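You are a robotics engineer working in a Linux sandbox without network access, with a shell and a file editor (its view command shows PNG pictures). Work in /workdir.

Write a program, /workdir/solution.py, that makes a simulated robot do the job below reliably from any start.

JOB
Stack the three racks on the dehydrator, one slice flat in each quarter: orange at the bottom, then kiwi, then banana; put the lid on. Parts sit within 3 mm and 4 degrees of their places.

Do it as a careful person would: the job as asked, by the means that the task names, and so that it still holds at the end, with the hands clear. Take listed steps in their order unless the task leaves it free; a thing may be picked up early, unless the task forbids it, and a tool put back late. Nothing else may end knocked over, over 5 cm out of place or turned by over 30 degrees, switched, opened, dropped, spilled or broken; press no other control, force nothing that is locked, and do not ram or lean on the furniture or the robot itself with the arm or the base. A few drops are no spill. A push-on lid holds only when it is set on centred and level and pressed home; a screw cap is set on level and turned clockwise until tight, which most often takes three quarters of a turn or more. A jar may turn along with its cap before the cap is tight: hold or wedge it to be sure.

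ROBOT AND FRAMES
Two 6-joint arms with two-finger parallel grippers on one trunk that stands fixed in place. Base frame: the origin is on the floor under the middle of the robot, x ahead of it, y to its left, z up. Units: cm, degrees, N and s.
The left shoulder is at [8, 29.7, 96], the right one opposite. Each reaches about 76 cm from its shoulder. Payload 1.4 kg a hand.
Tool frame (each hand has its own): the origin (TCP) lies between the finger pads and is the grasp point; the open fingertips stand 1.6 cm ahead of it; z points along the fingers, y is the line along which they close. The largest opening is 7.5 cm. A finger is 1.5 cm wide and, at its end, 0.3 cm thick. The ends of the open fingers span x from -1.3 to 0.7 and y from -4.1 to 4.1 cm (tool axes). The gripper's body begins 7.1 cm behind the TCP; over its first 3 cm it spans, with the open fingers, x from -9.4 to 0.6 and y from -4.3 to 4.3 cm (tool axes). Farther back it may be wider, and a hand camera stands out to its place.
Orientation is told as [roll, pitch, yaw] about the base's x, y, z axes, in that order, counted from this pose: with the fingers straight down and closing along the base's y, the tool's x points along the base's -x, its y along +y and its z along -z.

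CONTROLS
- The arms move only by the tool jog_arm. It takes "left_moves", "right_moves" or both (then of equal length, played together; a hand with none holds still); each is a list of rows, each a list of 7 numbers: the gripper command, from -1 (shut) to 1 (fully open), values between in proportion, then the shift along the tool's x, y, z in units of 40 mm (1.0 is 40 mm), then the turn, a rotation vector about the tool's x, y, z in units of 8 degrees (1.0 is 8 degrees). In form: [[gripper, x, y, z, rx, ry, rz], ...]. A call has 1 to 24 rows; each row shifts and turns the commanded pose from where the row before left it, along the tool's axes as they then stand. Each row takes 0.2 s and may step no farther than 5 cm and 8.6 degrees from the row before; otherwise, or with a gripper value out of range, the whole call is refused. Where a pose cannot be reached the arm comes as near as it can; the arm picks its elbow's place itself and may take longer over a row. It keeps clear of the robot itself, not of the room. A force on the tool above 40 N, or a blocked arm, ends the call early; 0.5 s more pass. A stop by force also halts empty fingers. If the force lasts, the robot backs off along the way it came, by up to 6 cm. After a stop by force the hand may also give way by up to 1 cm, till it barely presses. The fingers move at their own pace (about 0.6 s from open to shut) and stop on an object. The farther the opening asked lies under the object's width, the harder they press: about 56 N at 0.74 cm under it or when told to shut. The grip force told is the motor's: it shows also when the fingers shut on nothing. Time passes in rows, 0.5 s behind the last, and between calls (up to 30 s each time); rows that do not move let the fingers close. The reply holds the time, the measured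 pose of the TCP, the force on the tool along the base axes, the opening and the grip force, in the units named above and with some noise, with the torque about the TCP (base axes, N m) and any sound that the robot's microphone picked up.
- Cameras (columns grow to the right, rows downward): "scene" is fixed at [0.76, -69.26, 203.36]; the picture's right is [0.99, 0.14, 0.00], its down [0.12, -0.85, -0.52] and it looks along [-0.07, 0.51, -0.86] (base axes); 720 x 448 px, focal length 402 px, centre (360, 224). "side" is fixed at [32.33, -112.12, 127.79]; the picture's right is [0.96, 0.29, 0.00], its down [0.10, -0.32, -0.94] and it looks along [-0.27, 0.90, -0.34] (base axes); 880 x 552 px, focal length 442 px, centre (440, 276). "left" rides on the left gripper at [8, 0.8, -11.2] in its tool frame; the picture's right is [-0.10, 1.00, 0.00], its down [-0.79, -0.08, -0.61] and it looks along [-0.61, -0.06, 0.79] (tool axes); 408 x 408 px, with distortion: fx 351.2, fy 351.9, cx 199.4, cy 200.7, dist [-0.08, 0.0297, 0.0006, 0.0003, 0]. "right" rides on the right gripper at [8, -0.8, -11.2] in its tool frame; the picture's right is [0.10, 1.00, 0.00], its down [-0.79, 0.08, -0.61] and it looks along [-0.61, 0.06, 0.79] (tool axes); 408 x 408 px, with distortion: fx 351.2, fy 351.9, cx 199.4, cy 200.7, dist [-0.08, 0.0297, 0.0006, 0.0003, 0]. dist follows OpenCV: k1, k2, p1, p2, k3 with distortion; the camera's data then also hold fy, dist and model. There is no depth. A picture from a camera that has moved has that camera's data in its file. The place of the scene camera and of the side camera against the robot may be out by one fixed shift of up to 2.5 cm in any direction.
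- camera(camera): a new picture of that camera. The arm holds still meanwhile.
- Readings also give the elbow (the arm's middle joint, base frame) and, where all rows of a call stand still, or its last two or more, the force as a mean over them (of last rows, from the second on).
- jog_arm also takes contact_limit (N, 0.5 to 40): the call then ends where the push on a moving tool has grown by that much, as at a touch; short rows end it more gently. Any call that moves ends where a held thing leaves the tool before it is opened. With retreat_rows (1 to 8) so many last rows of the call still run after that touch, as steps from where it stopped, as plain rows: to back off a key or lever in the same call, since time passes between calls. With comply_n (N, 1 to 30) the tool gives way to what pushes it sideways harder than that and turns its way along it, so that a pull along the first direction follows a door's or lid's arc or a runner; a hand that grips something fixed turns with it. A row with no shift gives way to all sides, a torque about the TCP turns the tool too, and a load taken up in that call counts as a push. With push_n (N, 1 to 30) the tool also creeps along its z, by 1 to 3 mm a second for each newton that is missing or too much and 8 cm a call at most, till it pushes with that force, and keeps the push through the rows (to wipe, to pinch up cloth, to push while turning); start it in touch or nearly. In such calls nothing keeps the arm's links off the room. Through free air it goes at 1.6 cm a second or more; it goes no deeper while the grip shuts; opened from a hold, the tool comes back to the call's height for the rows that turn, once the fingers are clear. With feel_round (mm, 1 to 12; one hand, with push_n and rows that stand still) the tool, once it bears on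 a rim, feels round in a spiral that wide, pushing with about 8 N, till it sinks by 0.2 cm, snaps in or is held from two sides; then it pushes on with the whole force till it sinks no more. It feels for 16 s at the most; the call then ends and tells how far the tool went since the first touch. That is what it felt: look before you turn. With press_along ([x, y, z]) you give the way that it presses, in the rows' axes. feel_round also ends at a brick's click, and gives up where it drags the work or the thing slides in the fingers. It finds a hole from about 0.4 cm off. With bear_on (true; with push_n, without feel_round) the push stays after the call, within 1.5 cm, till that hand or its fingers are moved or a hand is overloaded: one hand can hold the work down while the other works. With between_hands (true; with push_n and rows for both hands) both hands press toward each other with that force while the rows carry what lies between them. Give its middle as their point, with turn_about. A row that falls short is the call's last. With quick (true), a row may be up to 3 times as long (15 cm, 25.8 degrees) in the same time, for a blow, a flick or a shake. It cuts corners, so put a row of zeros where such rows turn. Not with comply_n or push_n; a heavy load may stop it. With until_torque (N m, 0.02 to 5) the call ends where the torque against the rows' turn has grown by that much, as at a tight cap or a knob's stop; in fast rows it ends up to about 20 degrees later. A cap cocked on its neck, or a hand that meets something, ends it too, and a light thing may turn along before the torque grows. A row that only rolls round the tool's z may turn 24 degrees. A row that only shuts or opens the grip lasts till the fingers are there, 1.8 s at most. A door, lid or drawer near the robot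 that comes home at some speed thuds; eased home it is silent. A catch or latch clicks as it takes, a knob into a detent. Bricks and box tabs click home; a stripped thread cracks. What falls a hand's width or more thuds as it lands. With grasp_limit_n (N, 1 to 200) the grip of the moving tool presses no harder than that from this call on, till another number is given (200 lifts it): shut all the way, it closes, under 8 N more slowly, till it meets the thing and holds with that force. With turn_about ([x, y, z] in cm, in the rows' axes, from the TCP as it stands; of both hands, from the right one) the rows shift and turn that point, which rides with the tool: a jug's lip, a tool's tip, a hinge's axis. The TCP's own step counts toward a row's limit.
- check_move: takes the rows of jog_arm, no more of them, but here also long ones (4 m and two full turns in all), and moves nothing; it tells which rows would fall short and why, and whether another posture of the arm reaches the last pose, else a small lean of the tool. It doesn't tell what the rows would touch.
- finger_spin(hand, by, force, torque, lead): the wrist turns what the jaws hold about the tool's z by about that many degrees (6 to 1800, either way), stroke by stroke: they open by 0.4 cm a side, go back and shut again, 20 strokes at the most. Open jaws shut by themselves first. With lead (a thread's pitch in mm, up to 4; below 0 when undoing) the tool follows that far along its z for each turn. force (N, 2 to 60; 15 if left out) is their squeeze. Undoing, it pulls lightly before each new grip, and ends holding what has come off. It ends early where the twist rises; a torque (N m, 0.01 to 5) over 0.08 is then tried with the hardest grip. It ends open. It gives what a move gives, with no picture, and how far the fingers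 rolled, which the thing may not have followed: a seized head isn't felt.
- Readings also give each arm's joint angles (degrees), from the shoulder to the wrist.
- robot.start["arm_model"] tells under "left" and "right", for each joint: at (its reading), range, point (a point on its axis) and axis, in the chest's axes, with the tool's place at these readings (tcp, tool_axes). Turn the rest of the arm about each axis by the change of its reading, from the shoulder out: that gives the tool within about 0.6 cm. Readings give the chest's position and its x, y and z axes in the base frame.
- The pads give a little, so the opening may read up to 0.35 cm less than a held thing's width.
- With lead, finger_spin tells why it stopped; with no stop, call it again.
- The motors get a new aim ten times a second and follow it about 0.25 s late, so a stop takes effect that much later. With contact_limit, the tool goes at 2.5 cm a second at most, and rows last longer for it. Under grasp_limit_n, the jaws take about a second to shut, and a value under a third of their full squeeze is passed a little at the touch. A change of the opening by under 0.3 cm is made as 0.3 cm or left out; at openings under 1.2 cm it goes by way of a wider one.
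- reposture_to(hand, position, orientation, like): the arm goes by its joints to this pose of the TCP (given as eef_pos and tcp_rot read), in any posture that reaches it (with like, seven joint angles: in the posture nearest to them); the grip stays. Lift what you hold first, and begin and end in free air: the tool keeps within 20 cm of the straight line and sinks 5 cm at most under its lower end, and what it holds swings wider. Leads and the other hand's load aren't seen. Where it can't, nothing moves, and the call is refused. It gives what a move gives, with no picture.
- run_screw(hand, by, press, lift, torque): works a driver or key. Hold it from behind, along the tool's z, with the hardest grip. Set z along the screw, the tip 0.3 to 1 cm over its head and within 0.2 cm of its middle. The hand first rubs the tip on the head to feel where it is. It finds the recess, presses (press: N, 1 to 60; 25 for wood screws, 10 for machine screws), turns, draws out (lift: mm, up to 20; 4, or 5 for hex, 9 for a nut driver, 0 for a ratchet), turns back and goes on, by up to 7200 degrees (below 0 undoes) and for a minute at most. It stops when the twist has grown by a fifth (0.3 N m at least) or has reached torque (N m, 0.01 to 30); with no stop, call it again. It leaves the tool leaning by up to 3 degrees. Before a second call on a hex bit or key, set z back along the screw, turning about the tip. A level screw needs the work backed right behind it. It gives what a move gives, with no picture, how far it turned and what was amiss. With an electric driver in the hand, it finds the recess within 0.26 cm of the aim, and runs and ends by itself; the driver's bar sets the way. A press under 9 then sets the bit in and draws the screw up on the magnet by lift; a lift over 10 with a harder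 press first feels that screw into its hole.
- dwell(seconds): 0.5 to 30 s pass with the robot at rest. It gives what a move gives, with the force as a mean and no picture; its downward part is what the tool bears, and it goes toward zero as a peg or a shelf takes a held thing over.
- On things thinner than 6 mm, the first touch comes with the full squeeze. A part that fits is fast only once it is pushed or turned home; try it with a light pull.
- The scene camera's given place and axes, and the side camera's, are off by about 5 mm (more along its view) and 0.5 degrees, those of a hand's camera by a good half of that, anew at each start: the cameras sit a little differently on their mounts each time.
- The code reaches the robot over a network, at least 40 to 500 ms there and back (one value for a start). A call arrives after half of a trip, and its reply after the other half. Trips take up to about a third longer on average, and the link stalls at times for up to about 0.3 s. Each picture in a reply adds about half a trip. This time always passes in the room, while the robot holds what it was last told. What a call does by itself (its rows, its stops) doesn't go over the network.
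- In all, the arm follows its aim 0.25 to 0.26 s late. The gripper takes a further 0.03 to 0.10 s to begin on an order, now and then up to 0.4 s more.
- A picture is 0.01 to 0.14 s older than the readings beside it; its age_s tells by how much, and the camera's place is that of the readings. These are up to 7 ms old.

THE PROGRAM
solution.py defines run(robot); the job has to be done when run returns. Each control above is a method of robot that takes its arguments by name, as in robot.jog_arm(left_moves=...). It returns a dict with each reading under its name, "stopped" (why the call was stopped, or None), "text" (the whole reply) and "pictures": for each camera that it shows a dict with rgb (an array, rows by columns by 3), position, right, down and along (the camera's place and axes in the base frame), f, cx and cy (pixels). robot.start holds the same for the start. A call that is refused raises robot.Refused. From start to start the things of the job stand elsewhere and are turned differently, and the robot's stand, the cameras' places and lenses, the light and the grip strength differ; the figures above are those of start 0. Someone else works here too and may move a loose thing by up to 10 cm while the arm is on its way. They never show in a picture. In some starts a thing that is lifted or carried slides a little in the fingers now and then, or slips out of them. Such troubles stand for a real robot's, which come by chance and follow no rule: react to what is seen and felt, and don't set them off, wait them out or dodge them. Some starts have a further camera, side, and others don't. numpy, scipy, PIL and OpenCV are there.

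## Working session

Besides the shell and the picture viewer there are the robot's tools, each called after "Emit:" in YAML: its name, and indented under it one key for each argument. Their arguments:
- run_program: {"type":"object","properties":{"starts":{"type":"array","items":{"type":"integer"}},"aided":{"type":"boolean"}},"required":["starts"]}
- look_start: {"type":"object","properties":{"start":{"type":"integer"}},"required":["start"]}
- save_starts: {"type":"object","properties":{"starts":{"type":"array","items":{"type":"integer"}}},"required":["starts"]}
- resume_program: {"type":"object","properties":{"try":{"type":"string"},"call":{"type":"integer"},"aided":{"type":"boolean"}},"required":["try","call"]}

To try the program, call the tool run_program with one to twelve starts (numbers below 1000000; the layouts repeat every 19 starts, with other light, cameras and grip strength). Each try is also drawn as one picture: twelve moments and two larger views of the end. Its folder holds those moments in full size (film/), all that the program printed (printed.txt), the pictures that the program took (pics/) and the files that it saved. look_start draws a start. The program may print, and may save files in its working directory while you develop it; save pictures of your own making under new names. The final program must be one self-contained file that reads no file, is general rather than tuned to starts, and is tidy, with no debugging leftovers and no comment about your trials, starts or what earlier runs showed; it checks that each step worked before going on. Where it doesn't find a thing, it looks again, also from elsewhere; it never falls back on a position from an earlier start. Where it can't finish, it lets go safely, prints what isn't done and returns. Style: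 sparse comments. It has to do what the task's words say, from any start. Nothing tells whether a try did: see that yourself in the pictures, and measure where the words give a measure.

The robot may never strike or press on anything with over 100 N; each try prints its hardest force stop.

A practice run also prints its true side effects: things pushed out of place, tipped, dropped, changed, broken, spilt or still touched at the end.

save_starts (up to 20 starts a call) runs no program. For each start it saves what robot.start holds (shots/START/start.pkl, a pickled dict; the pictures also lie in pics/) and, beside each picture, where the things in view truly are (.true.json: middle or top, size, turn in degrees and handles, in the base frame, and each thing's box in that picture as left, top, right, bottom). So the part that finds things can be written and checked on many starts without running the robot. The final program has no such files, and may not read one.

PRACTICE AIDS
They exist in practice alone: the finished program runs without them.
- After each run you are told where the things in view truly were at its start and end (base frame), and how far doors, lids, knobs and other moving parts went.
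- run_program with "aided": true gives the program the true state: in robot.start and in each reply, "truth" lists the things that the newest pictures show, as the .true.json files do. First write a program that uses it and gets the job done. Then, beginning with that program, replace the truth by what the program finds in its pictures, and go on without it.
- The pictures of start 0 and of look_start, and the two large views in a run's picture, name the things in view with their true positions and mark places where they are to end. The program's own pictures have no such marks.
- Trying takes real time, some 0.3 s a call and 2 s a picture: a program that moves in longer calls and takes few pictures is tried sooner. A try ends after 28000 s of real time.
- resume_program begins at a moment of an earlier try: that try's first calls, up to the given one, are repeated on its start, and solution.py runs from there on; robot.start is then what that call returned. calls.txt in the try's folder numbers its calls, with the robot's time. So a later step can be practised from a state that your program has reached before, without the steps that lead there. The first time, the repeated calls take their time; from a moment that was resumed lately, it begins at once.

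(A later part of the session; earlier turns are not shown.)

```bash
cd /workdir && sed -n 1041,1500p solution.py
```

```text
    @property
    def yaw(self):
        return heading(self.frame[:3, 0])

    @property
    def seen(self):
        """Its pose, tilt included, by the latest picture."""
        if self.sighting is None:
            return self.frame
        arm, read, local = self.sighting
        return arm.locate(read)[0] @ arm.mount @ local

    @property
    def likely(self):
        """Its pose by the latest picture, with the distance drawn toward that of its known height."""
        seen = self.seen
        if self.sighting is None:
            return seen
        eye = (seen @ inv(self.sighting[2]))[:3, 3]
        return pose(self.frame[:3, :3], on_ray(eye, seen[:3, 3], (seen[2, 3] + self.centre[2]) / 2))


class Calibration:
    """Fits the errors of both arms, the table's height and the parts' places to all sightings."""

    PLAY = math.radians(0.09)

    def __init__(self, arms, table):
        self.arms, self.table = arms, table
        self.sightings, self.places, self.doubt = [], [], None

    def compare(self, place, arm, read, local, blur):
        """What a sighting misses its place by, how that depends on the unknowns, and its noise."""
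        frame, sway = arm.sway(read, arm.mount @ local)
        own = 18 * len(self.arms)
        slope = np.zeros((6, own + 1 + 3 * len(self.places)))
        slope[:, 18 * self.arms.index(arm):][:, :18] = sway
        slope[2, own] = -1
        slope[[0, 1, 5], own + 1 + 3 * self.places.index(place) + np.arange(3)] = -1
        return twist_between(place.frame, frame), slope, blur + self.PLAY ** 2 * sway[:, :6] @ sway[:, :6].T

    def add(self, place, fit):
        sighting = (place, fit.view.arm, fit.view.read, fit.local, np.linalg.inv(fit.info + fit.prior))
        if place in self.places:
            miss, slope, noise = self.compare(*sighting)
            level = np.ix_([0, 1, 5], [0, 1, 5])
            doubt = (slope @ self.doubt @ slope.T + noise)[level] + np.diag([0.05, 0.05, 0.003]) ** 2
            if miss[[0, 1, 5]] @ np.linalg.solve(doubt, miss[[0, 1, 5]]) > 25:
                # What the other arm has seen of it since may belong to either place.
                ends = [k + 1 for k, earlier in enumerate(self.sightings) if earlier[:2] == sighting[:2]]
                self.release(place, max(ends, default=0))
                self.release(place)
        if place not in self.places:
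            place.put(fit.frame)
            self.places.append(place)
        self.sightings.append(sighting)
        self.solve()

    def release(self, place, end=None):
        """Keeps the sightings of a part that leaves its place."""
        former = Place(place.kind, place.frame, place.height)
        self.sightings[:end] = [(former if seen is place else seen, *rest) for seen, *rest in self.sightings[:end]]
        self.places = list(dict.fromkeys(sighting[0] for sighting in self.sightings))

    def ties_arms(self, place):
        """Whether one arm has seen a part in the same place before and after the other."""
        return len(list(itertools.groupby(arm for seen, arm, *_ in self.sightings if seen is place))) > 2

    def solve(self):
        own = 18 * len(self.arms)
        stiffness = np.concatenate([Arm.SPREAD] * len(self.arms) + [np.full(1 + 3 * len(self.places), 20.0)]) ** -2.0
        for leniency in (400, 25, 25):
            normal, pull = np.diag(stiffness), np.zeros(len(stiffness))
            pull[:own] = stiffness[:own] * np.concatenate([arm.errors for arm in self.arms])
            for place in self.places:
                place.frame[2, 3] = self.table + place.height
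            for sighting in self.sightings:
                miss, slope, noise = self.compare(*sighting)
                weight = np.linalg.inv(noise)
                weight /= 1 + miss @ weight @ miss / leniency
                normal += slope.T @ weight @ slope
                pull += slope.T @ weight @ miss
            self.doubt = np.linalg.inv(normal)
            step = -self.doubt @ pull
            for arm, change in zip(self.arms, step[:own].reshape(-1, 18)):
                arm.errors = arm.errors + change
            self.table += step[own]
            for place, (x, y, yaw) in zip(self.places, step[own + 1:].reshape(-1, 3)):
                place.frame = nudge(place.frame, np.array([x, y, step[own], 0, 0, yaw]))


# ---------------------------------------------------------------- keeping clear of things

RUN_IN = 6.0
PAD = np.array([0.1, 0.0, 1.25])
FINGER_SECTIONS = np.array([[1.6, -0.42, 0.3], [-0.95, -2.2, 0.74], [-4.1, -4.8, 2.1], [-6.15, -9.4, 2.4]])
HAND = np.array([[8.7, 0, -12.1, 1.9], *[[x, 0, -12.1, 0.8] for x in (0, 1.5, 3, 4.5, 6)],
                 *[[x, y, -7.7, 1.6] for x in (-1, -4.4, -7.8) for y in np.linspace(-3.8, 3.8, 5)],
                 *[[-4.4, 0, z, 3.8] for z in (-11, -14)], [-4.4, 0, -16.6, 5.0]])


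def fingers(gap):
    points = []
    for across, outer, count in ((0, 0, 5), (1, 0, 9), (0, 1, 5), (1 / 3, 1, 3), (2 / 3, 1, 4), (1, 1, 11)):
        depth, back, thick = np.linspace(FINGER_SECTIONS[:-1], FINGER_SECTIONS[1:], count).reshape(-1, 3).T
        points += [np.column_stack([0.65 + across * (back - 0.65), side * (gap / 2 + outer * thick), depth]) for side in (-1, 1)]
    return np.unique(np.vstack(points), axis=0)


def grasp_pose(point, yaw, lean):
    """The pads round an upright line, with the lowest corner of the fingers level with a point on it."""
    tool = tool_pose((0, 0, 0), yaw, lean)
    lowest = apply(tool, FINGER_BACK[:2])[:, 2].min()
    return shifted(tool, point - np.array([*apply(tool, PAD)[:2], lowest]))


def backed(tool, by):
    return tool @ pose(None, [0, 0, -by])


def shell(kind):
    """Points on the underside of a part, in its own axes."""
    if isinstance(kind, Fruit):
        return circle(kind.radius, -kind.origin, 12)
    return square_grid(np.linspace(-1, 1, 9), -kind.origin) * [*(Tray.half if kind is Tray else (HALF, HALF)), 1]


class Room:
    """The table, all that stands on it and the plate that bears the arms, as upright solids."""

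    STAND = [0, 0, 89, 1, 0, 16.5, 45, 0, False]

    def __init__(self, places, table):
        self.table = table
        rows = [[*apply(place.frame, [x, y, top]), *place.frame[:2, 0], half_x, half_y, radius, floor]
                for place in places for x, y, half_x, half_y, radius, top, floor in place.kind.solids]
        self.solids = np.array([[0, 0, table, 1, 0, 500, 500, 0, True], self.STAND, *rows], float)

    def distances(self, points):
        x, y, top, cos, sin, half_x, half_y, radius, _ = self.solids.T
        dx, dy = points[:, :1] - x, points[:, 1:2] - y
        u, v = abs(dx * cos + dy * sin) - half_x, abs(dy * cos - dx * sin) - half_y
        aside = np.hypot(np.maximum(u, 0), np.maximum(v, 0)) + np.minimum(np.maximum(u, v), 0) - radius
        above = points[:, 2:] - top
        return np.hypot(np.maximum(aside, 0), np.maximum(above, 0)) + np.minimum(np.maximum(aside, above), 0)

    def elbow_room(self, points):
        """How far each point is from anything but the table."""
        return self.distances(points)[:, 1:].min(axis=1)

    def hides(self, eye, point, margin=0.3):
        """Whether something tall stands between a camera and a point."""
        distances = self.distances(np.linspace(point + 0.5 * UP, eye, 40))
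        return bool((distances[:, self.solids[:, 2] > point[2] + 1.5] < margin).any())

    def clearance(self, arm, tool, gap=None):
        """The least distance from a hand, its forearm and its load to anything; with a gap, for the empty hand."""
        near = np.vstack([fingers(arm.opening), arm.load]) if gap is None else fingers(gap)
        links = arm.kin.frames(arm.kin.inverse(tool)[0])
        forearm = np.linspace(apply(links[2], arm.kin.points[3]), apply(links[2], arm.kin.points[2]), 6)
        balls = np.vstack([apply(tool, HAND[:, :3]), forearm])
        radii = np.concatenate([HAND[:, 3], np.full(6, 5.0)])
        return min((self.distances(apply(tool, near)) + self.solids[:, -1]).min(),
                   (self.distances(balls).min(axis=1) - radii).min())

    def way_in(self, arm, grasp, gap):
        """The least clearance of an empty hand that runs in to a grasp along its fingers."""
        return min(self.clearance(arm, backed(grasp, by), gap) for by in np.linspace(0, RUN_IN, 4))

    def route(self, arm, goal):
        """Poses that lead up, round the shoulder and down to a goal, no higher than need be."""
        start, foot = arm.tool, arm.kin.foot * [1, 1, 0]
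        ends = [self.clearance(arm, end) - 0.2 for end in (start, goal)]
        if ends[1] < -0.2:
            raise Trouble(f"there is no room for the {arm.hand} hand")
        reach = min(0.3, arm.margin(start) - 0.2, arm.margin(goal) - 0.2)

        def drawn_in(tool, veer=0):
            for _ in range(25):
                if arm.margin(tool) >= reach:
                    break
                tool = shifted(tool, turn(heading(tool[:3, 3] - foot) + veer) @ [-0.7, 0, 0])
            return tool

        def climb(end, height):
            rise = max(height - end[2, 3], 0)
            straight = [shifted(end, UP * by) for by in np.linspace(0, rise, math.ceil(rise / 2) + 1)]
            if all(arm.margin(tool) >= reach for tool in straight):
                return straight
            return max(([drawn_in(tool, veer) for tool in straight] for veer in (0, 45, -45)),
                       key=lambda tools: round(min(2, *(self.clearance(arm, tool) for tool in tools)), 1))

        def arc(a, b):
            swivels = [heading(end[:3, 3] - foot) for end in (a, b)]
            a, b = (pose(turn(-swivel)) @ shifted(end, -foot) for end, swivel in zip((a, b), swivels))
            sweep = wrap(swivels[1] - swivels[0])
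            far, angle = distance(a, b)
            count = math.ceil(max(math.hypot(far, math.radians(sweep) * max(a[0, 3], b[0, 3])) / 2.8, (angle + abs(sweep)) / 6.5, 1))
            return [drawn_in(pose(turn(swivels[0] + sweep * share), foot) @ between(a, b, share))
                    for share in np.arange(1, count + 1) / count]

        for wanted, height in itertools.product((2.0, 1.0, 0.4), self.table + np.arange(0, 40, 2.0)):
            if 0 < height - self.table and height <= min(start[2, 3], goal[2, 3]):
                continue
            up, down = climb(start, height), climb(goal, height)[::-1]
            legs = up[1:], arc(up[-1], down[0]), down[1:]
            needs = np.minimum([ends[0], max(max(ends) + 1.5, 1), ends[1]], wanted) - np.array([0.3, 0, 0.3]) * (wanted < 1)
            if all(self.clearance(arm, tool) >= need and arm.margin(tool) >= reach - 0.3
                   for leg, need in zip(legs, needs) for tool in leg):
                return [tool for leg in legs for tool in leg]
        raise Trouble(f"the {arm.hand} arm has no free way")

    def viewpoints(self, arm, point, away, turned=0.0, slant=0.0):
        """Free poses from which the hand's camera has a point that far off, the steepest first."""
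        ray = arm.mount[:3, :3] @ rot([math.radians(10), 0, 0]) @ UP
        radial, found = heading(point - arm.kin.foot), []
        for lean, yaw, roll in itertools.product(range(-15, 60, 5), (0, -15, 15, -30, 30), (0, -90, 90)):
            tool = tool_pose((0, 0, 0), radial + turned + yaw, lean) @ pose(turn(roll))
            flat = math.degrees(math.acos(-tool[2, :3] @ ray))
            cost = abs(flat - 28 - slant) + 3 * max(flat - 55, 0) + 0.4 * abs(yaw) + 0.3 * abs(roll)
            found += [(cost + 60 * abs(stretch - 1), shifted(tool, point - apply(tool, arm.mount[:3, 3] + stretch * away * ray)))
                      for stretch in (1.0, 0.85, 1.2, 1.45)]
        for _, tool in sorted(found, key=lambda entry: entry[0]):
            if arm.margin(tool) > 1 and self.clearance(arm, tool) > 2.5:
                yield tool


# ---------------------------------------------------------------- knowing where things are

class Table:
    """What the robot knows about the table, and the looking that keeps it up to date."""

    USUAL_HEIGHTS = (74, 78, 70, 82, 66)
    NEAR, FAR = np.array([29, 25, 0]), np.array([47, 23, 17])

    def __init__(self, robot):
        self.left, self.right = self.arms = [Arm(robot, hand) for hand in ("left", "right")]
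        self.calibration = Calibration(self.arms, float(self.USUAL_HEIGHTS[0]))
        self.stack, self.loose, self.hints, self.mishaps, self.tray = [], [], [], [], None
        self.shots = {arm: [(robot.start["pictures"][arm.hand], arm.read, arm.gap)] for arm in self.arms}
        self.given_mounts = {arm: arm.mount for arm in self.arms}
        for arm in self.arms:
            self.find_mount(arm)

    @property
    def height(self):
        return self.calibration.table

    @property
    def top(self):
        return self.stack[-1]

    def all(self, kind):
        return [place for place in self.loose if place.kind is kind]

    def slices(self):
        return [place for place in self.loose if isinstance(place.kind, Fruit)]

    def room(self, *without):
        places = self.stack[-1:] + self.loose + [self.tray]
        return Room([place for place in places if place and place not in without], self.height)

    def over_stack(self, point, half=HALF):
        return np.abs(apply(inv(self.top.frame), point)[:2]).max() < half

    def find_mount(self, arm):
        mount, share = find_mount([shot[0] for shot in self.shots[arm]], self.given_mounts[arm], Arm.OPEN)
        if share > 0.4:
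            arm.mount = mount

    # -- moving about

    def station(self, arm, swivel, out, up, lean):
        return pose(turn(swivel), arm.kin.foot * [1, 1, 0]) @ tool_pose((out, 0, self.height + up), 0, lean)

    def park(self, arm):
        goal = self.station(arm, 50 if arm is self.left else -50, 27, 25, 0)
        if distance(arm.tool, goal)[0] > 4:
            self.travel(arm, self.room().route(arm, goal))

    def travel(self, arm, path):
        """Follows a route, feeling its way where it passes close to things."""
        room, arm.lag = self.room(), np.zeros(6)
        grip = {} if arm.held else {"grasp_limit_n": Arm.UNLIMITED}
        for tight, stretch in itertools.groupby(path, lambda tool: room.clearance(arm, tool) < 1.5):
            if arm.move(*stretch, step=3.3, rest=1, **grip, **({"contact_limit": 20} if tight else {})):
                raise Trouble(f"the {arm.hand} arm was stopped on its way")
        arm.aim = between(arm.aim, arm.read, 0.3)

    def go(self, arm, goal):
        path = self.room().route(arm, goal)
        self.park(self.right if arm is self.left else self.left)
        self.travel(arm, path)

    def face(self, arm, point, away, **how):
        """Brings a hand's camera to look at a point."""
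        room, arm.opening = self.room(), Arm.OPEN
        for tool in itertools.islice(room.viewpoints(arm, point, away, **how), 6):
            try:
                path = room.route(arm, tool)
            except Trouble:
                continue
            self.park(self.right if arm is self.left else self.left)
            return self.travel(arm, path)
        raise Trouble(f"the {arm.hand} camera finds no view")

    def nearer_arm(self, point):
        return min(self.arms, key=lambda arm: apart(arm.kin.foot, point))

    # -- measuring the square parts

    def sight(self, place, view, within=3.0):
        """Measures a part near where it is thought to be."""
        def guesses():
            yield place.seen
            for _, frame in spot(place.kind, view, place.centre, within)[:4]:
                yield frame

        view = copy.copy(view)
        for other in self.slices():
            if apart(other.centre, place.centre) < 13 and other.centre[2] > place.centre[2]:
                view.hide_slice(other.kind, other.seen)
        others = [other for other in self.all(place.kind) + self.stack if other is not place and other.kind is place.kind]
        for guess in guesses():
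            fit = place.kind.measure(view, guess)
            if (fit and abs(fit.frame[2, 3] - place.centre[2]) < (7 if place.kind is Base else 2.5)
                    and all(np.linalg.norm((other.centre - fit.frame[:3, 3]) / [5, 5, 1.6]) > 1 for other in others)):
                return fit.turned_toward(place.yaw, 90)
        return None

    def learn(self, place, fit):
        place.sighting = fit.view.arm, fit.view.read, fit.local
        self.calibration.add(place, fit)
        self.arrange_slices()

    def update(self, place, fit):
        """Takes in a sighting of a part that may lie on something else."""
        if tilt(fit.frame) < 3 and -0.8 < fit.frame[2, 3] - self.height - place.height < 0.5:
            return self.learn(place, fit)
        self.calibration.release(place)
        place.sighting, place.frame = (fit.view.arm, fit.view.read, fit.local), fit.frame

    def find_fallen(self, kind, view, point):
        """Looks round a point for a part that lies on the table or on anything else."""
        for height in (0, 2, 4.5, self.top.height + self.top.kind.top):
            place = Place(kind, pose(None, [*point[:2], self.height + height + kind.origin]))
            fit = self.sight(place, view, 15)
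            if fit:
                self.loose.append(place)
                return self.update(place, fit)

    def observe(self, view, centre, half, keep=None):
        """Updates the slices round a point and what they lie on. Gives the fit of the top of the stack, if any."""
        fit = self.over_stack(centre) and self.sight(self.top, view, 11)
        if fit:
            self.learn(self.top, fit)
        else:
            self.trace_tray(view)
        self.notice_slices(view, centre, half, keep=keep, rack=fit)
        return fit

    def check_top(self):
        """Measures the top of the stack, from elsewhere too until it and each slice in it have shown."""
        before, fit = {place: place.fixes for place in self.slices()}, None
        for away, turned, slant in ((24, 0, 0), (30, 25, 10), (20, -25, 15), (26, -10, -10)):
            self.face(self.left, self.top.centre, away, turned=turned, slant=slant)
            fit = self.observe(self.left.look(), self.top.centre, HALF + 2) or fit
            unseen = [place for place in self.slices() if self.over_stack(place.centre) and place.fixes <= before.get(place, 0)]
            if fit and not unseen:
                return
        if not fit:
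            raise Trouble(f"the {self.top.kind.name} on top cannot be seen")
        self.loose = [place for place in self.loose if place not in unseen]

    # -- the first survey

    def sweep(self, arm, swivels, ring):
        arm.opening = Arm.OPEN
        for swivel in swivels:
            self.go(arm, self.station(arm, swivel, *ring))
            self.shots[arm].append(arm.shoot())
            yield arm.view(*self.shots[arm][-1])

    def spread(self, view, height):
        """The middle of the patch of table that a picture shows."""
        return np.array([*(view.frame[:3, 3] + 30 * view.frame[:3, 2])[:2], self.height + height])

    def find_base(self):
        views = itertools.chain((arm.view(*self.shots[arm][0]) for arm in self.arms),
                                self.sweep(self.left, (-25, 0, 25, 50, -50), (33, 25, 8)),
                                self.sweep(self.right, (25, 0, -25), (33, 25, 8)))
        for view in views:
            for height in self.USUAL_HEIGHTS:
                centre = self.spread(view, Base.origin + height - self.height)
                for _, guess in spot(Base, view, centre, 28, least=0.45)[:2]:
                    fit = Base.measure(view, guess)
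                    if fit and tilt(fit.frame) < 12:
                        self.calibration.table = fit.frame[2, 3] - Base.origin
                        self.stack = [Place(Base, fit.frame)]
                        return self.learn(self.stack[0], fit)
        raise Trouble("the dehydrator was not found")

    def calibrate(self, arm, count):
        base, good = self.stack[0], 0
        for away, turned, slant in ((27, 0, 0), (22, 35, 10), (30, -35, 20), (20, 0, 25), (32, 15, 0), (25, -15, 30)):
            self.face(arm, base.centre, away, turned=turned, slant=slant)
            self.shots[arm].append(arm.shoot())
            fit = self.sight(base, arm.view(*self.shots[arm][-1]), 11)
            if fit:
                good += 1
                arm.cast = arm.cast * Base.cast(fit) ** (count / 4 / good)
                self.learn(base, fit)
            if good == count:
                break
        if not good:
            raise Trouble(f"the {arm.hand} camera cannot measure the dehydrator")
        self.find_mount(arm)
        self.calibration.solve()

    def is_free(self, point):
        """Whether a square part could stand there, within reach and clear of the known ones."""
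        squares = [place for place in self.stack[-1:] + self.loose if not isinstance(place.kind, Fruit)]
        return (apart(self.nearer_arm(point).kin.foot, point) < 88
                and all(apart(place.centre, point) > 16 for place in squares))

    def gather(self, kind, views):
        """Finds parts of a kind in wide views. Gives the points that these leave in doubt, the likeliest first."""
        fits, doubtful = [], []
        for view in views:
            for score, guess in spot(kind, view, self.spread(view, kind.origin + 0.1), 30, least=0.33)[:4]:
                fit = self.is_free(guess[:3, 3]) and kind.measure(view, guess)
                if fit and tilt(fit.frame) < 6 and abs(fit.frame[2, 3] - guess[2, 3]) < 2.5:
                    fits.append(fit)
                else:
                    doubtful.append((score, guess[:3, 3]))
        for fit in sorted(fits, key=lambda fit: -fit.count * fit.share):
            if self.is_free(fit.frame[:3, 3]):
                self.loose.append(Place(kind, fit.frame))
                self.learn(self.loose[-1], fit)
        return [point for _, point in sorted(doubtful, key=lambda entry: -entry[0])]

    def collect(self, kind, count, views):
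        """Gathers parts from wide views, and looks straight at doubtful points while some are missing."""
        tried = []
        for point in self.gather(kind, views):
            if len(self.all(kind)) < count and len(tried) < 5 and self.is_free(point) and all(apart(point, t) > 6 for t in tried):
                tried.append(point)
                arm = self.nearer_arm(point)
                share = np.clip((apart(arm.kin.foot, point) - 38) / 25, 0, 1.25)
                self.gather(kind, self.sweep(arm, [heading(point - arm.kin.foot)], self.NEAR + share * (self.FAR - self.NEAR)))

    def scan(self, arm, shift=0):
        swivels = (np.arange(-25, 80, 25) if arm is self.left else np.arange(25, -30, -25)) + shift
        return [*self.sweep(arm, swivels, self.FAR), *self.sweep(arm, swivels[::-1], self.NEAR)]

    def search(self, kind, count):
        """Sweeps the table again, from other places than before, until enough parts of a kind are known."""
        for arm, shift in ((self.left, 12), (self.right, -12), (self.left, -30), (self.right, 20)):
```

```bash
cd /workdir && sed -n 1501,1880p solution.py
```

```text
            if len(self.all(kind)) >= count:
                return
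            views = self.scan(arm, shift)
            if isinstance(kind, Fruit):
                for view in views:
                    self.notice_slices(view, self.spread(view, 0), 26, forget=False)
            else:
                self.collect(kind, count, views)

    def survey(self):
        self.find_base()
        for arm, count in zip(itertools.cycle(self.arms), (4, 4, 1, 2, 2, 2, 2)):
            if not self.calibration.ties_arms(self.top):
                self.calibrate(arm, count)
        self.collect(Rack, 3, self.scan(self.left))
        self.collect(Lid, 1, self.scan(self.right) + [self.left.view(*shot) for shot in self.shots[self.left]])
        views = [arm.view(*shot) for arm in self.arms for shot in self.shots[arm]]
        self.find_tray(views)
        for view in views:
            self.notice_slices(view, self.spread(view, 0), 26, forget=False)
        return True

    # -- the tray and the slices

    def find_tray(self, views):
        frame = spot_tray(views, np.array([*self.top.centre[:2], self.height]), 60)
        if frame is not None:
            self.tray = Place(Tray, frame)
            for view in views:
                self.trace_tray(view, laden=False)

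    def on_tray(self, tray):
        return [place for place in self.slices() if (abs(apply(inv(tray.frame), place.centre)) < [*Tray.half, 4]).all()]

    def trace_tray(self, view, laden=True):
        """Measures the tray near where it is thought to be; the slices on it go along with a large correction."""
        if not self.tray:
            return
        self.tray.frame[2, 3] = self.height
        fit = Tray.measure(view, self.tray.frame)
        if fit:
            for place in self.on_tray(self.tray) if laden and apart(fit.frame[:3, 3], self.tray.centre) > 0.8 else ():
                place.sighting = None
                place.put(fit.frame @ inv(self.tray.frame) @ place.frame)
            self.tray.put(fit.frame)

    def review_tray(self):
        """Finds the tray and what lies on it anew."""
        former, views = self.tray, []
        for point in apply(former.frame, [[x, 0, 1] for x in (-13, 13, 0)]):
            arm = self.nearer_arm(former.centre)
            self.face(arm, point, 32)
            views.append(arm.look())
        self.find_tray(views)
        if apart(former.centre, self.tray.centre) > 1:
            self.loose = [place for place in self.loose if place not in self.on_tray(former)]
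        for view in views:
            self.notice_slices(view, self.tray.centre, 22)

    def arrange_slices(self):
        for place in self.slices():
            if place.in_rack is None:
                place.frame[:3, 3] = *place.seen[:2, 3], self.height + place.height
            else:
                place.frame[:3, 3] = apply(self.top.frame, place.in_rack)

    def slices_in(self, fruit, view, centre, half):
        """Measures the slices of a fruit on the table, the tray and the top rack. Gives their fits and heights."""
        eye, room, guesses, found = view.frame[:3, 3], Room([self.top], self.height), [], []
        in_rack = self.top.kind is Rack and self.over_stack(centre, HALF + half)
        for floor in (Tray.floor, self.top.height) if in_rack else (Tray.floor,):
            for _, guess in spot_slices(fruit, view, np.array([*centre[:2], self.height + floor + fruit.origin]), half):
                around = view.colours(apply(guess, circle(fruit.radius + 1.0, -fruit.origin)))
                bare = floor == Tray.floor and Tray.colour(around / 255).sum() < 0.25 * len(around)
                if self.over_stack(guess[:3, 3]) == (floor > Tray.floor):
                    guesses.append(shifted(guess, -UP * floor * bare))
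        for guess in guesses + [place.frame.copy() for place in self.all(fruit) if view.shows(place.centre[None])]:
            point, away = guess[:3, 3], np.linalg.norm(guess[:3, 3] - eye)
            if away > 48 or room.hides(eye, point) or any(apart(point, other) < 1.4 * fruit.radius for other in found):
                continue
            fit = fruit.measure(view, guess)
            rise = fit.frame[2, 3] - point[2] if fit else math.inf
            if abs(rise) < 2.5:
                found.append(fit.frame[:3, 3])
                propped = away < 30 and rise > (0 if tilt(fit.frame) > 6 else 0.035 * away)
                yield fit, point[2] - self.height + rise * propped

    def must_show(self, place, view):
        """Whether a slice could not be missed in a picture."""
        eye, radius = view.frame[:3, 3], place.kind.radius
        away = np.linalg.norm(eye - place.centre)
        return (away < min(40, 2.1 * (eye[2] - place.centre[2])) and view.shows(apply(place.frame, circle(radius + 0.5, 0)))
                and not Room([self.top], self.height).hides(eye, place.centre, 0.6 * radius))

    def notice_slices(self, view, centre, half, forget=True, keep=None, rack=None):
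        """Updates the loose slices from a picture; `rack` is the fit of the top rack in it."""
        for fruit in FRUITS:
            missed = [place for place in self.all(fruit) if forget and place is not keep and place.in_rack is None
                      and abs(place.centre - centre)[:2].max() < half - 1 and self.must_show(place, view)]
            for fit, height in self.slices_in(fruit, view, centre, half):
                point = np.array([*fit.frame[:2, 3], self.height + height])
                twins = [place for place in self.all(fruit) if np.linalg.norm(place.centre - point) < 1.4 * fruit.radius]
                place = twins[0] if twins else Place(fruit, pose(None, point))
                if not twins:
                    self.loose.append(place)
                if forget or not place.sighting or np.linalg.norm(fit.eye) < np.linalg.norm(place.sighting[2][:3, 3]):
                    place.sighting, place.height = (view.arm, view.read, fit.local), height
                if rack and self.over_stack(point):
                    place.fix(on_ray(rack.eye, (inv(rack.local) @ fit.local)[:3, 3], height - self.top.height + 0.025))
                elif not twins or apart(point, place.centre) > 0.6:
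                    place.in_rack = None
                missed = [other for other in missed if other is not place]
            self.hints += [(fruit, place.centre) for place in missed]
            self.loose = [place for place in self.loose if place not in missed]
        self.arrange_slices()


# ---------------------------------------------------------------- choosing how to hold a part

LEANS = np.arange(0, 58, 4)
YAWS = np.arange(0, 360, 10)
CLAW = 1.3

Move = collections.namedtuple("Move", "merit arm part target yaw lean cramped")
Pull = collections.namedtuple("Pull", "merit arm part start end")


def grasp_on(kind, frame, yaw, lean):
    return frame @ grasp_pose(kind.hold * UP, yaw, lean)


def opening_for(kind, cramped):
    return kind.width + (0.6 if cramped else kind.spare)


def merit(room, arm, tool, gap, rise, runs_in=False):
    """How well a hand can work at a pose and rise from it; minus infinity where it cannot."""
    aside = abs(wrap(heading(tool[:3, 1]) - 90 - heading(tool[:3, 3] - arm.kin.foot)))
    if aside > 75 or arm.kin.margin(tool) < -3:
        return -math.inf
    margin = min(arm.margin(tool), arm.margin(shifted(tool, rise * UP)))
    clear = (room.way_in if runs_in else room.clearance)(arm, tool, gap) if margin > 0.3 else 0
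    return 0.25 * min(margin, 4) + 3 * min(clear, 1.0) - aside / 100 if clear > 0.15 else -math.inf


def best(moves):
    return max((move for move in moves if move), key=lambda move: move.merit, default=None)


class Target:
    """Where a part is to go, told from the thing that will bear it."""

    def __init__(self, kind, support, local, exact=True):
        self.kind, self.support, self.local, self.exact = kind, support, local, exact
        self.hover = Rack.top + 1.2 if isinstance(kind, Fruit) else 2.4
        self.opening = opening_for(kind, isinstance(kind, Fruit))

    @property
    def frame(self):
        return self.support.frame @ self.local

    @property
    def centre(self):
        return self.frame[:3, 3]

    def place(self):
        return Place(self.kind, self.frame, self.support.height + self.local[2, 3])


class Planner:
    """Rates the ways to take parts to targets while nothing moves, as if the parts that are `gone` had left."""

    def __init__(self, table, *gone, cramped=False):
        self.table, self.room, self.cramped = table, functools.partial(table.room, *gone), cramped
        self.merits = functools.lru_cache(maxsize=None)(self.merits)

    def merits(self, arm, where, without):
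        """For each lean and yaw, how well a part can be taken from its place or put down at a target."""
        cramped = self.cramped and isinstance(where, Place)
        if isinstance(where, Target):
            gap, rise, face = where.opening, where.hover, UP
        else:
            gap, rise, face = opening_for(where.kind, cramped), 1.5, where.seen[:3, 2]
        tools = [grasp_on(where.kind, where.frame, yaw, lean) for lean in LEANS for yaw in YAWS]
        room, whole = self.room(without, cramped and self.table.tray), self.room(without)
        worths = np.array([merit(room, arm, tool, gap, rise, isinstance(where, Place)) for tool in tools])
        for k in np.flatnonzero(np.isfinite(worths)):
            worths[k] += (cramped and 6 * min(whole.clearance(arm, tools[k], gap), 0.5)) - self.qualms(tools[k], face)
        return worths.reshape(len(LEANS), -1)

    def qualms(self, tool, face):
        """What speaks against a grasp that closes askew to a tipped face, or is like one that has failed."""
        return (10 * max(abs(tool[:3, 1] @ face) - 0.04, 0)
                + sum(2 * max(1 - np.dot(distance(tool, failed), (1 / 4, 1 / 50)), 0) for failed in self.table.mishaps))

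    def is_free(self, target, part, margin=0.2):
        points = apply(target.frame, shell(part.kind) + UP * (0.3 if isinstance(part.kind, Fruit) else 1.0))
        return self.room(part).distances(points).min() > margin

    def move(self, part, target):
        """The best grasp, by either hand, that serves both to pick a part up and to put it down."""
        round_part, moves = isinstance(part.kind, Fruit), []
        fold = 1 if round_part else len(YAWS) // 4
        cost = abs(LEANS - 12) / 30 + np.maximum(LEANS - 28, 0) / 10 * target.exact
        for arm in self.table.arms if self.is_free(target, part) else ():
            picks = self.merits(arm, part, part if round_part else None)
            if np.isfinite(picks).any():
                puts = self.merits(arm, target, part if apart(part.centre, target.centre) < 25 - 15 * round_part else None)
                puts = np.tile(puts.reshape(len(LEANS), -1, fold).max(axis=1), len(YAWS) // fold)
                total = picks + puts - cost[:, None]
                if target.exact:
                    # A flat grasp is unsteady, so it is kept for a dehydrator that cannot be reached otherwise.
                    needed = LEANS[np.isfinite(puts).any(axis=1).argmax()] * (target.support.kind is Base)
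                    total[LEANS > max(needed, 42)] = -math.inf
                row, column = np.unravel_index(total.argmax(), total.shape)
                moves.append(Move(total[row, column], arm, part, target, YAWS[column], LEANS[row], self.cramped))
        return best(move for move in moves if np.isfinite(move.merit))

    def relay(self, part, stops, targets):
        """The first leg of the best way to any of the targets by way of a stop."""
        moves, then = [], Planner(self.table, part)
        for stop in stops:
            first, rested = self.move(part, stop), stop.place()
            second = first and best(then.move(rested, target) for target in targets)
            moves.append(second and first._replace(merit=min(first.merit + 2, second.merit) - 1))
        return best(moves)

    def make_way(self, laid, waiting, targets):
        """The best move of a laid slice on to a target, so that a waiting one can have its place."""
        moves = []
        for place, part in laid.items():
            first, then = best(self.move(part, target) for target in targets), Planner(self.table, part)
            second = first and best(then.move(other, place) for other in waiting)
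            moves.append(second and first._replace(merit=min(first.merit, second.merit)))
        return best(moves)

    def free_run(self, part, way, most, margin=0.3):
        """How far a part can slide that way."""
        room, underside = self.room(part), apply(part.frame, shell(part.kind)) + 0.9 * UP
        free = [room.elbow_room(underside + length * way).min() > margin for length in np.arange(0.5, most + 0.1, 0.5)]
        return np.cumprod(free).sum() / 2

    @staticmethod
    def hooks(arm, part, way):
        """Where fingertips can draw a part along: worth, point, lean and the idle travel."""
        if part.kind is Rack:
            wall = 8.6 / np.abs(way @ part.frame[:3, :2]).max()
            for lean, inside, depth in itertools.product((28, 36, 44, 50, 55), (1.4, 2, 2.6, 3.2, 3.8), (1.2, 2.0)):
                idle = inside - (depth - 0.3) * math.tan(math.radians(lean))
                yield depth - lean / 30 - idle, part.centre + (wall - inside) * way + (Rack.top - depth) * UP, lean, idle
        else:
            # Past some 44 degrees of lean the pads no longer touch the lid, only the smooth fingers do.
            for lean, inside in itertools.product((28, 33, 37, 40, 43, 47, 51), (0.8, 1.3, 2)):
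                points = apply(part.frame, square_marks(HALF - inside, 0, 1, span=7, count=7)[:, :3])
                yield inside - (lean / 38) ** 6, min(points, key=lambda point: apart(point, arm.kin.foot)), lean, 0.8

    def pull(self, part, wanted):
        """The best way to draw a part closer by about that shift, the lid by its top, a rack by its near wall."""
        arm, pulls = self.table.nearer_arm(part.centre), []
        room, others = self.room(), self.room(part)
        for aside, margin in itertools.product(range(-40, 41, 10), (0.3, 1.8)):
            way = turn(heading(wanted) + aside)[:, 0]
            length = self.free_run(part, way, np.linalg.norm(wanted), margin)
            for worth, point, lean, idle in self.hooks(arm, part, way) if length >= 1 else ():
                yaw, gain = heading(point - arm.kin.foot), length * math.cos(math.radians(aside))
                start = grasp_pose(point, yaw, lean)
                end = grasp_pose(point + (length + idle) * way, yaw, max(lean - 1.5 * gain, 28) if part.kind is Lid else lean)
                worth += margin + gain / 2 + min(merit(room, arm, start, CLAW, 2), merit(others, arm, end, CLAW, 0))
                pulls.append(Pull(worth - self.qualms(start, UP), arm, part, start, end))
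        return best(pull for pull in pulls if np.isfinite(pull.merit))


# ---------------------------------------------------------------- handling the parts

LAYERS = (Rack, None), (Rack, ORANGE), (Rack, KIWI), (Lid, BANANA)


class Job(Table):
    SEATS = {Base: 0.87, Rack: 3.3}

    def __init__(self, robot):
        super().__init__(robot)
        self.bays, self.filled, self.tolerance = [], set(), dict.fromkeys(FRUITS, 0.18)
        self.drag, self.just_checked = np.zeros(3), False

    # -- picking up

    def glimpse(self, part, view):
        """Whether a picture shows a part; what it shows is taken in."""
        before = part.sighting
        if isinstance(part.kind, Fruit):
            self.observe(view, part.centre.copy(), 12, keep=part)
        else:
            fit = self.sight(part, view, 11)
            if fit:
                self.update(part, fit)
        return part.sighting is not None and part.sighting is not before

    def revisit(self, part, arm):
        """Looks for a part from farther off, and forgets it if it is not there."""
        for away, turned in ((22, 0), (28, 25), (20, -25)):
            self.face(arm, part.centre, away, turned=turned)
            if self.glimpse(part, arm.look()):
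                return True
        self.forget(part)
        self.hints.append((part.kind, part.centre))
        return False

    def forget(self, part):
        self.calibration.release(part)
        self.loose = [place for place in self.loose if place is not part]

    def approach(self, arm, part, hover, opening):
        """Goes to a pose near a part and makes sure that the part is still where it was."""
        planned, tray, arm.opening = part.frame.copy(), copy.copy(self.tray), opening
        self.go(arm, hover)
        at_hand = self.glimpse(part, arm.look())
        found = at_hand or self.revisit(part, arm)
        (far, angle), soft = distance(planned, part.frame), isinstance(part.kind, Fruit)
        if not found or far > (2.2 if soft else 1.0) or angle > 6:
            if soft and tray and apart(tray.centre, self.tray.centre) < 0.8 and not self.over_stack(planned[:3, 3]):
                self.review_tray()
            raise Trouble(f"the {part.kind.name} lies elsewhere")
        if not at_hand or far > 1.0:
            arm.opening = opening
            self.go(arm, part.frame @ inv(planned) @ hover)
            self.glimpse(part, arm.look())

    def close_on(self, arm, kind):
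        if not isinstance(kind, Fruit):
            # Jaws that start to shut from close by meet the part gently.
            arm.grip(kind.width + kind.ease, Arm.UNLIMITED)
            arm.grip(kind.width - kind.bite, kind.squeeze)
            return arm.holds()
        for deeper in (0, 0.12):
            arm.pinch(kind.width + kind.ease - deeper)
            if arm.holds():
                return True
            arm.grip(kind.width + 0.8)
        return False

    def take(self, move):
        arm, part, kind, opening = move.arm, move.part, move.part.kind, opening_for(move.part.kind, move.cramped)
        grasp = grasp_on(kind, np.eye(4), move.yaw, move.lean)
        self.mishaps.append(part.frame @ grasp)
        self.approach(arm, part, backed(part.frame @ grasp, RUN_IN), opening)
        frame = part.likely
        goal = frame @ grasp
        if self.room(part, move.cramped and self.tray).way_in(arm, part.frame @ grasp, opening) < 0.07 or arm.margin(goal) < 0.05:
            raise Trouble(f"the hand cannot get at the {kind.name}")
        if self.room(part).clearance(arm, part.frame @ grasp, opening) < 0:
            # Close to the rim of the tray, only the upper edge of a slice can be gripped.
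            goal = shifted(goal, (-0.5 - kind.hold) * UP)
        arm.reach(backed(goal, 1.8), 0.2)
        arm.reach(goal, 0.12, step=0.6)
        held = inv(arm.tool) @ frame @ pose(turn(move.yaw if isinstance(kind, Fruit) else 0))
        held[1, 3] -= apply(held, kind.hold * UP)[1]
        arm.held = part, held
        if not self.close_on(arm, kind):
            arm.held = None
            arm.grip(max(opening, arm.gap + 0.3))
            arm.move(backed(goal, 4))
            raise Trouble(f"the fingers missed the {kind.name}")
        if not isinstance(kind, Fruit) and part.height == kind.origin and tilt(part.frame) < 3:
            self.bays.append(Place(kind, part.frame))
        self.forget(part)
        if arm.move(shifted(goal, 1.5 * UP), step=0.8) and (not arm.holds() or arm.move(shifted(goal, 1.5 * UP))):
            raise Trouble(f"the {kind.name} could not be lifted")
        if not arm.holds():
            self.measure_load(arm, arm.look())

    # -- putting down

    def measure_load(self, arm, view):
        """Finds how the part now sits in the fingers."""
        part, held = arm.held
        guess, soft = arm.tool @ held, isinstance(part.kind, Fruit)
        if soft:
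            fit = part.kind.measure(view, guess, arm.gap)
        else:
```

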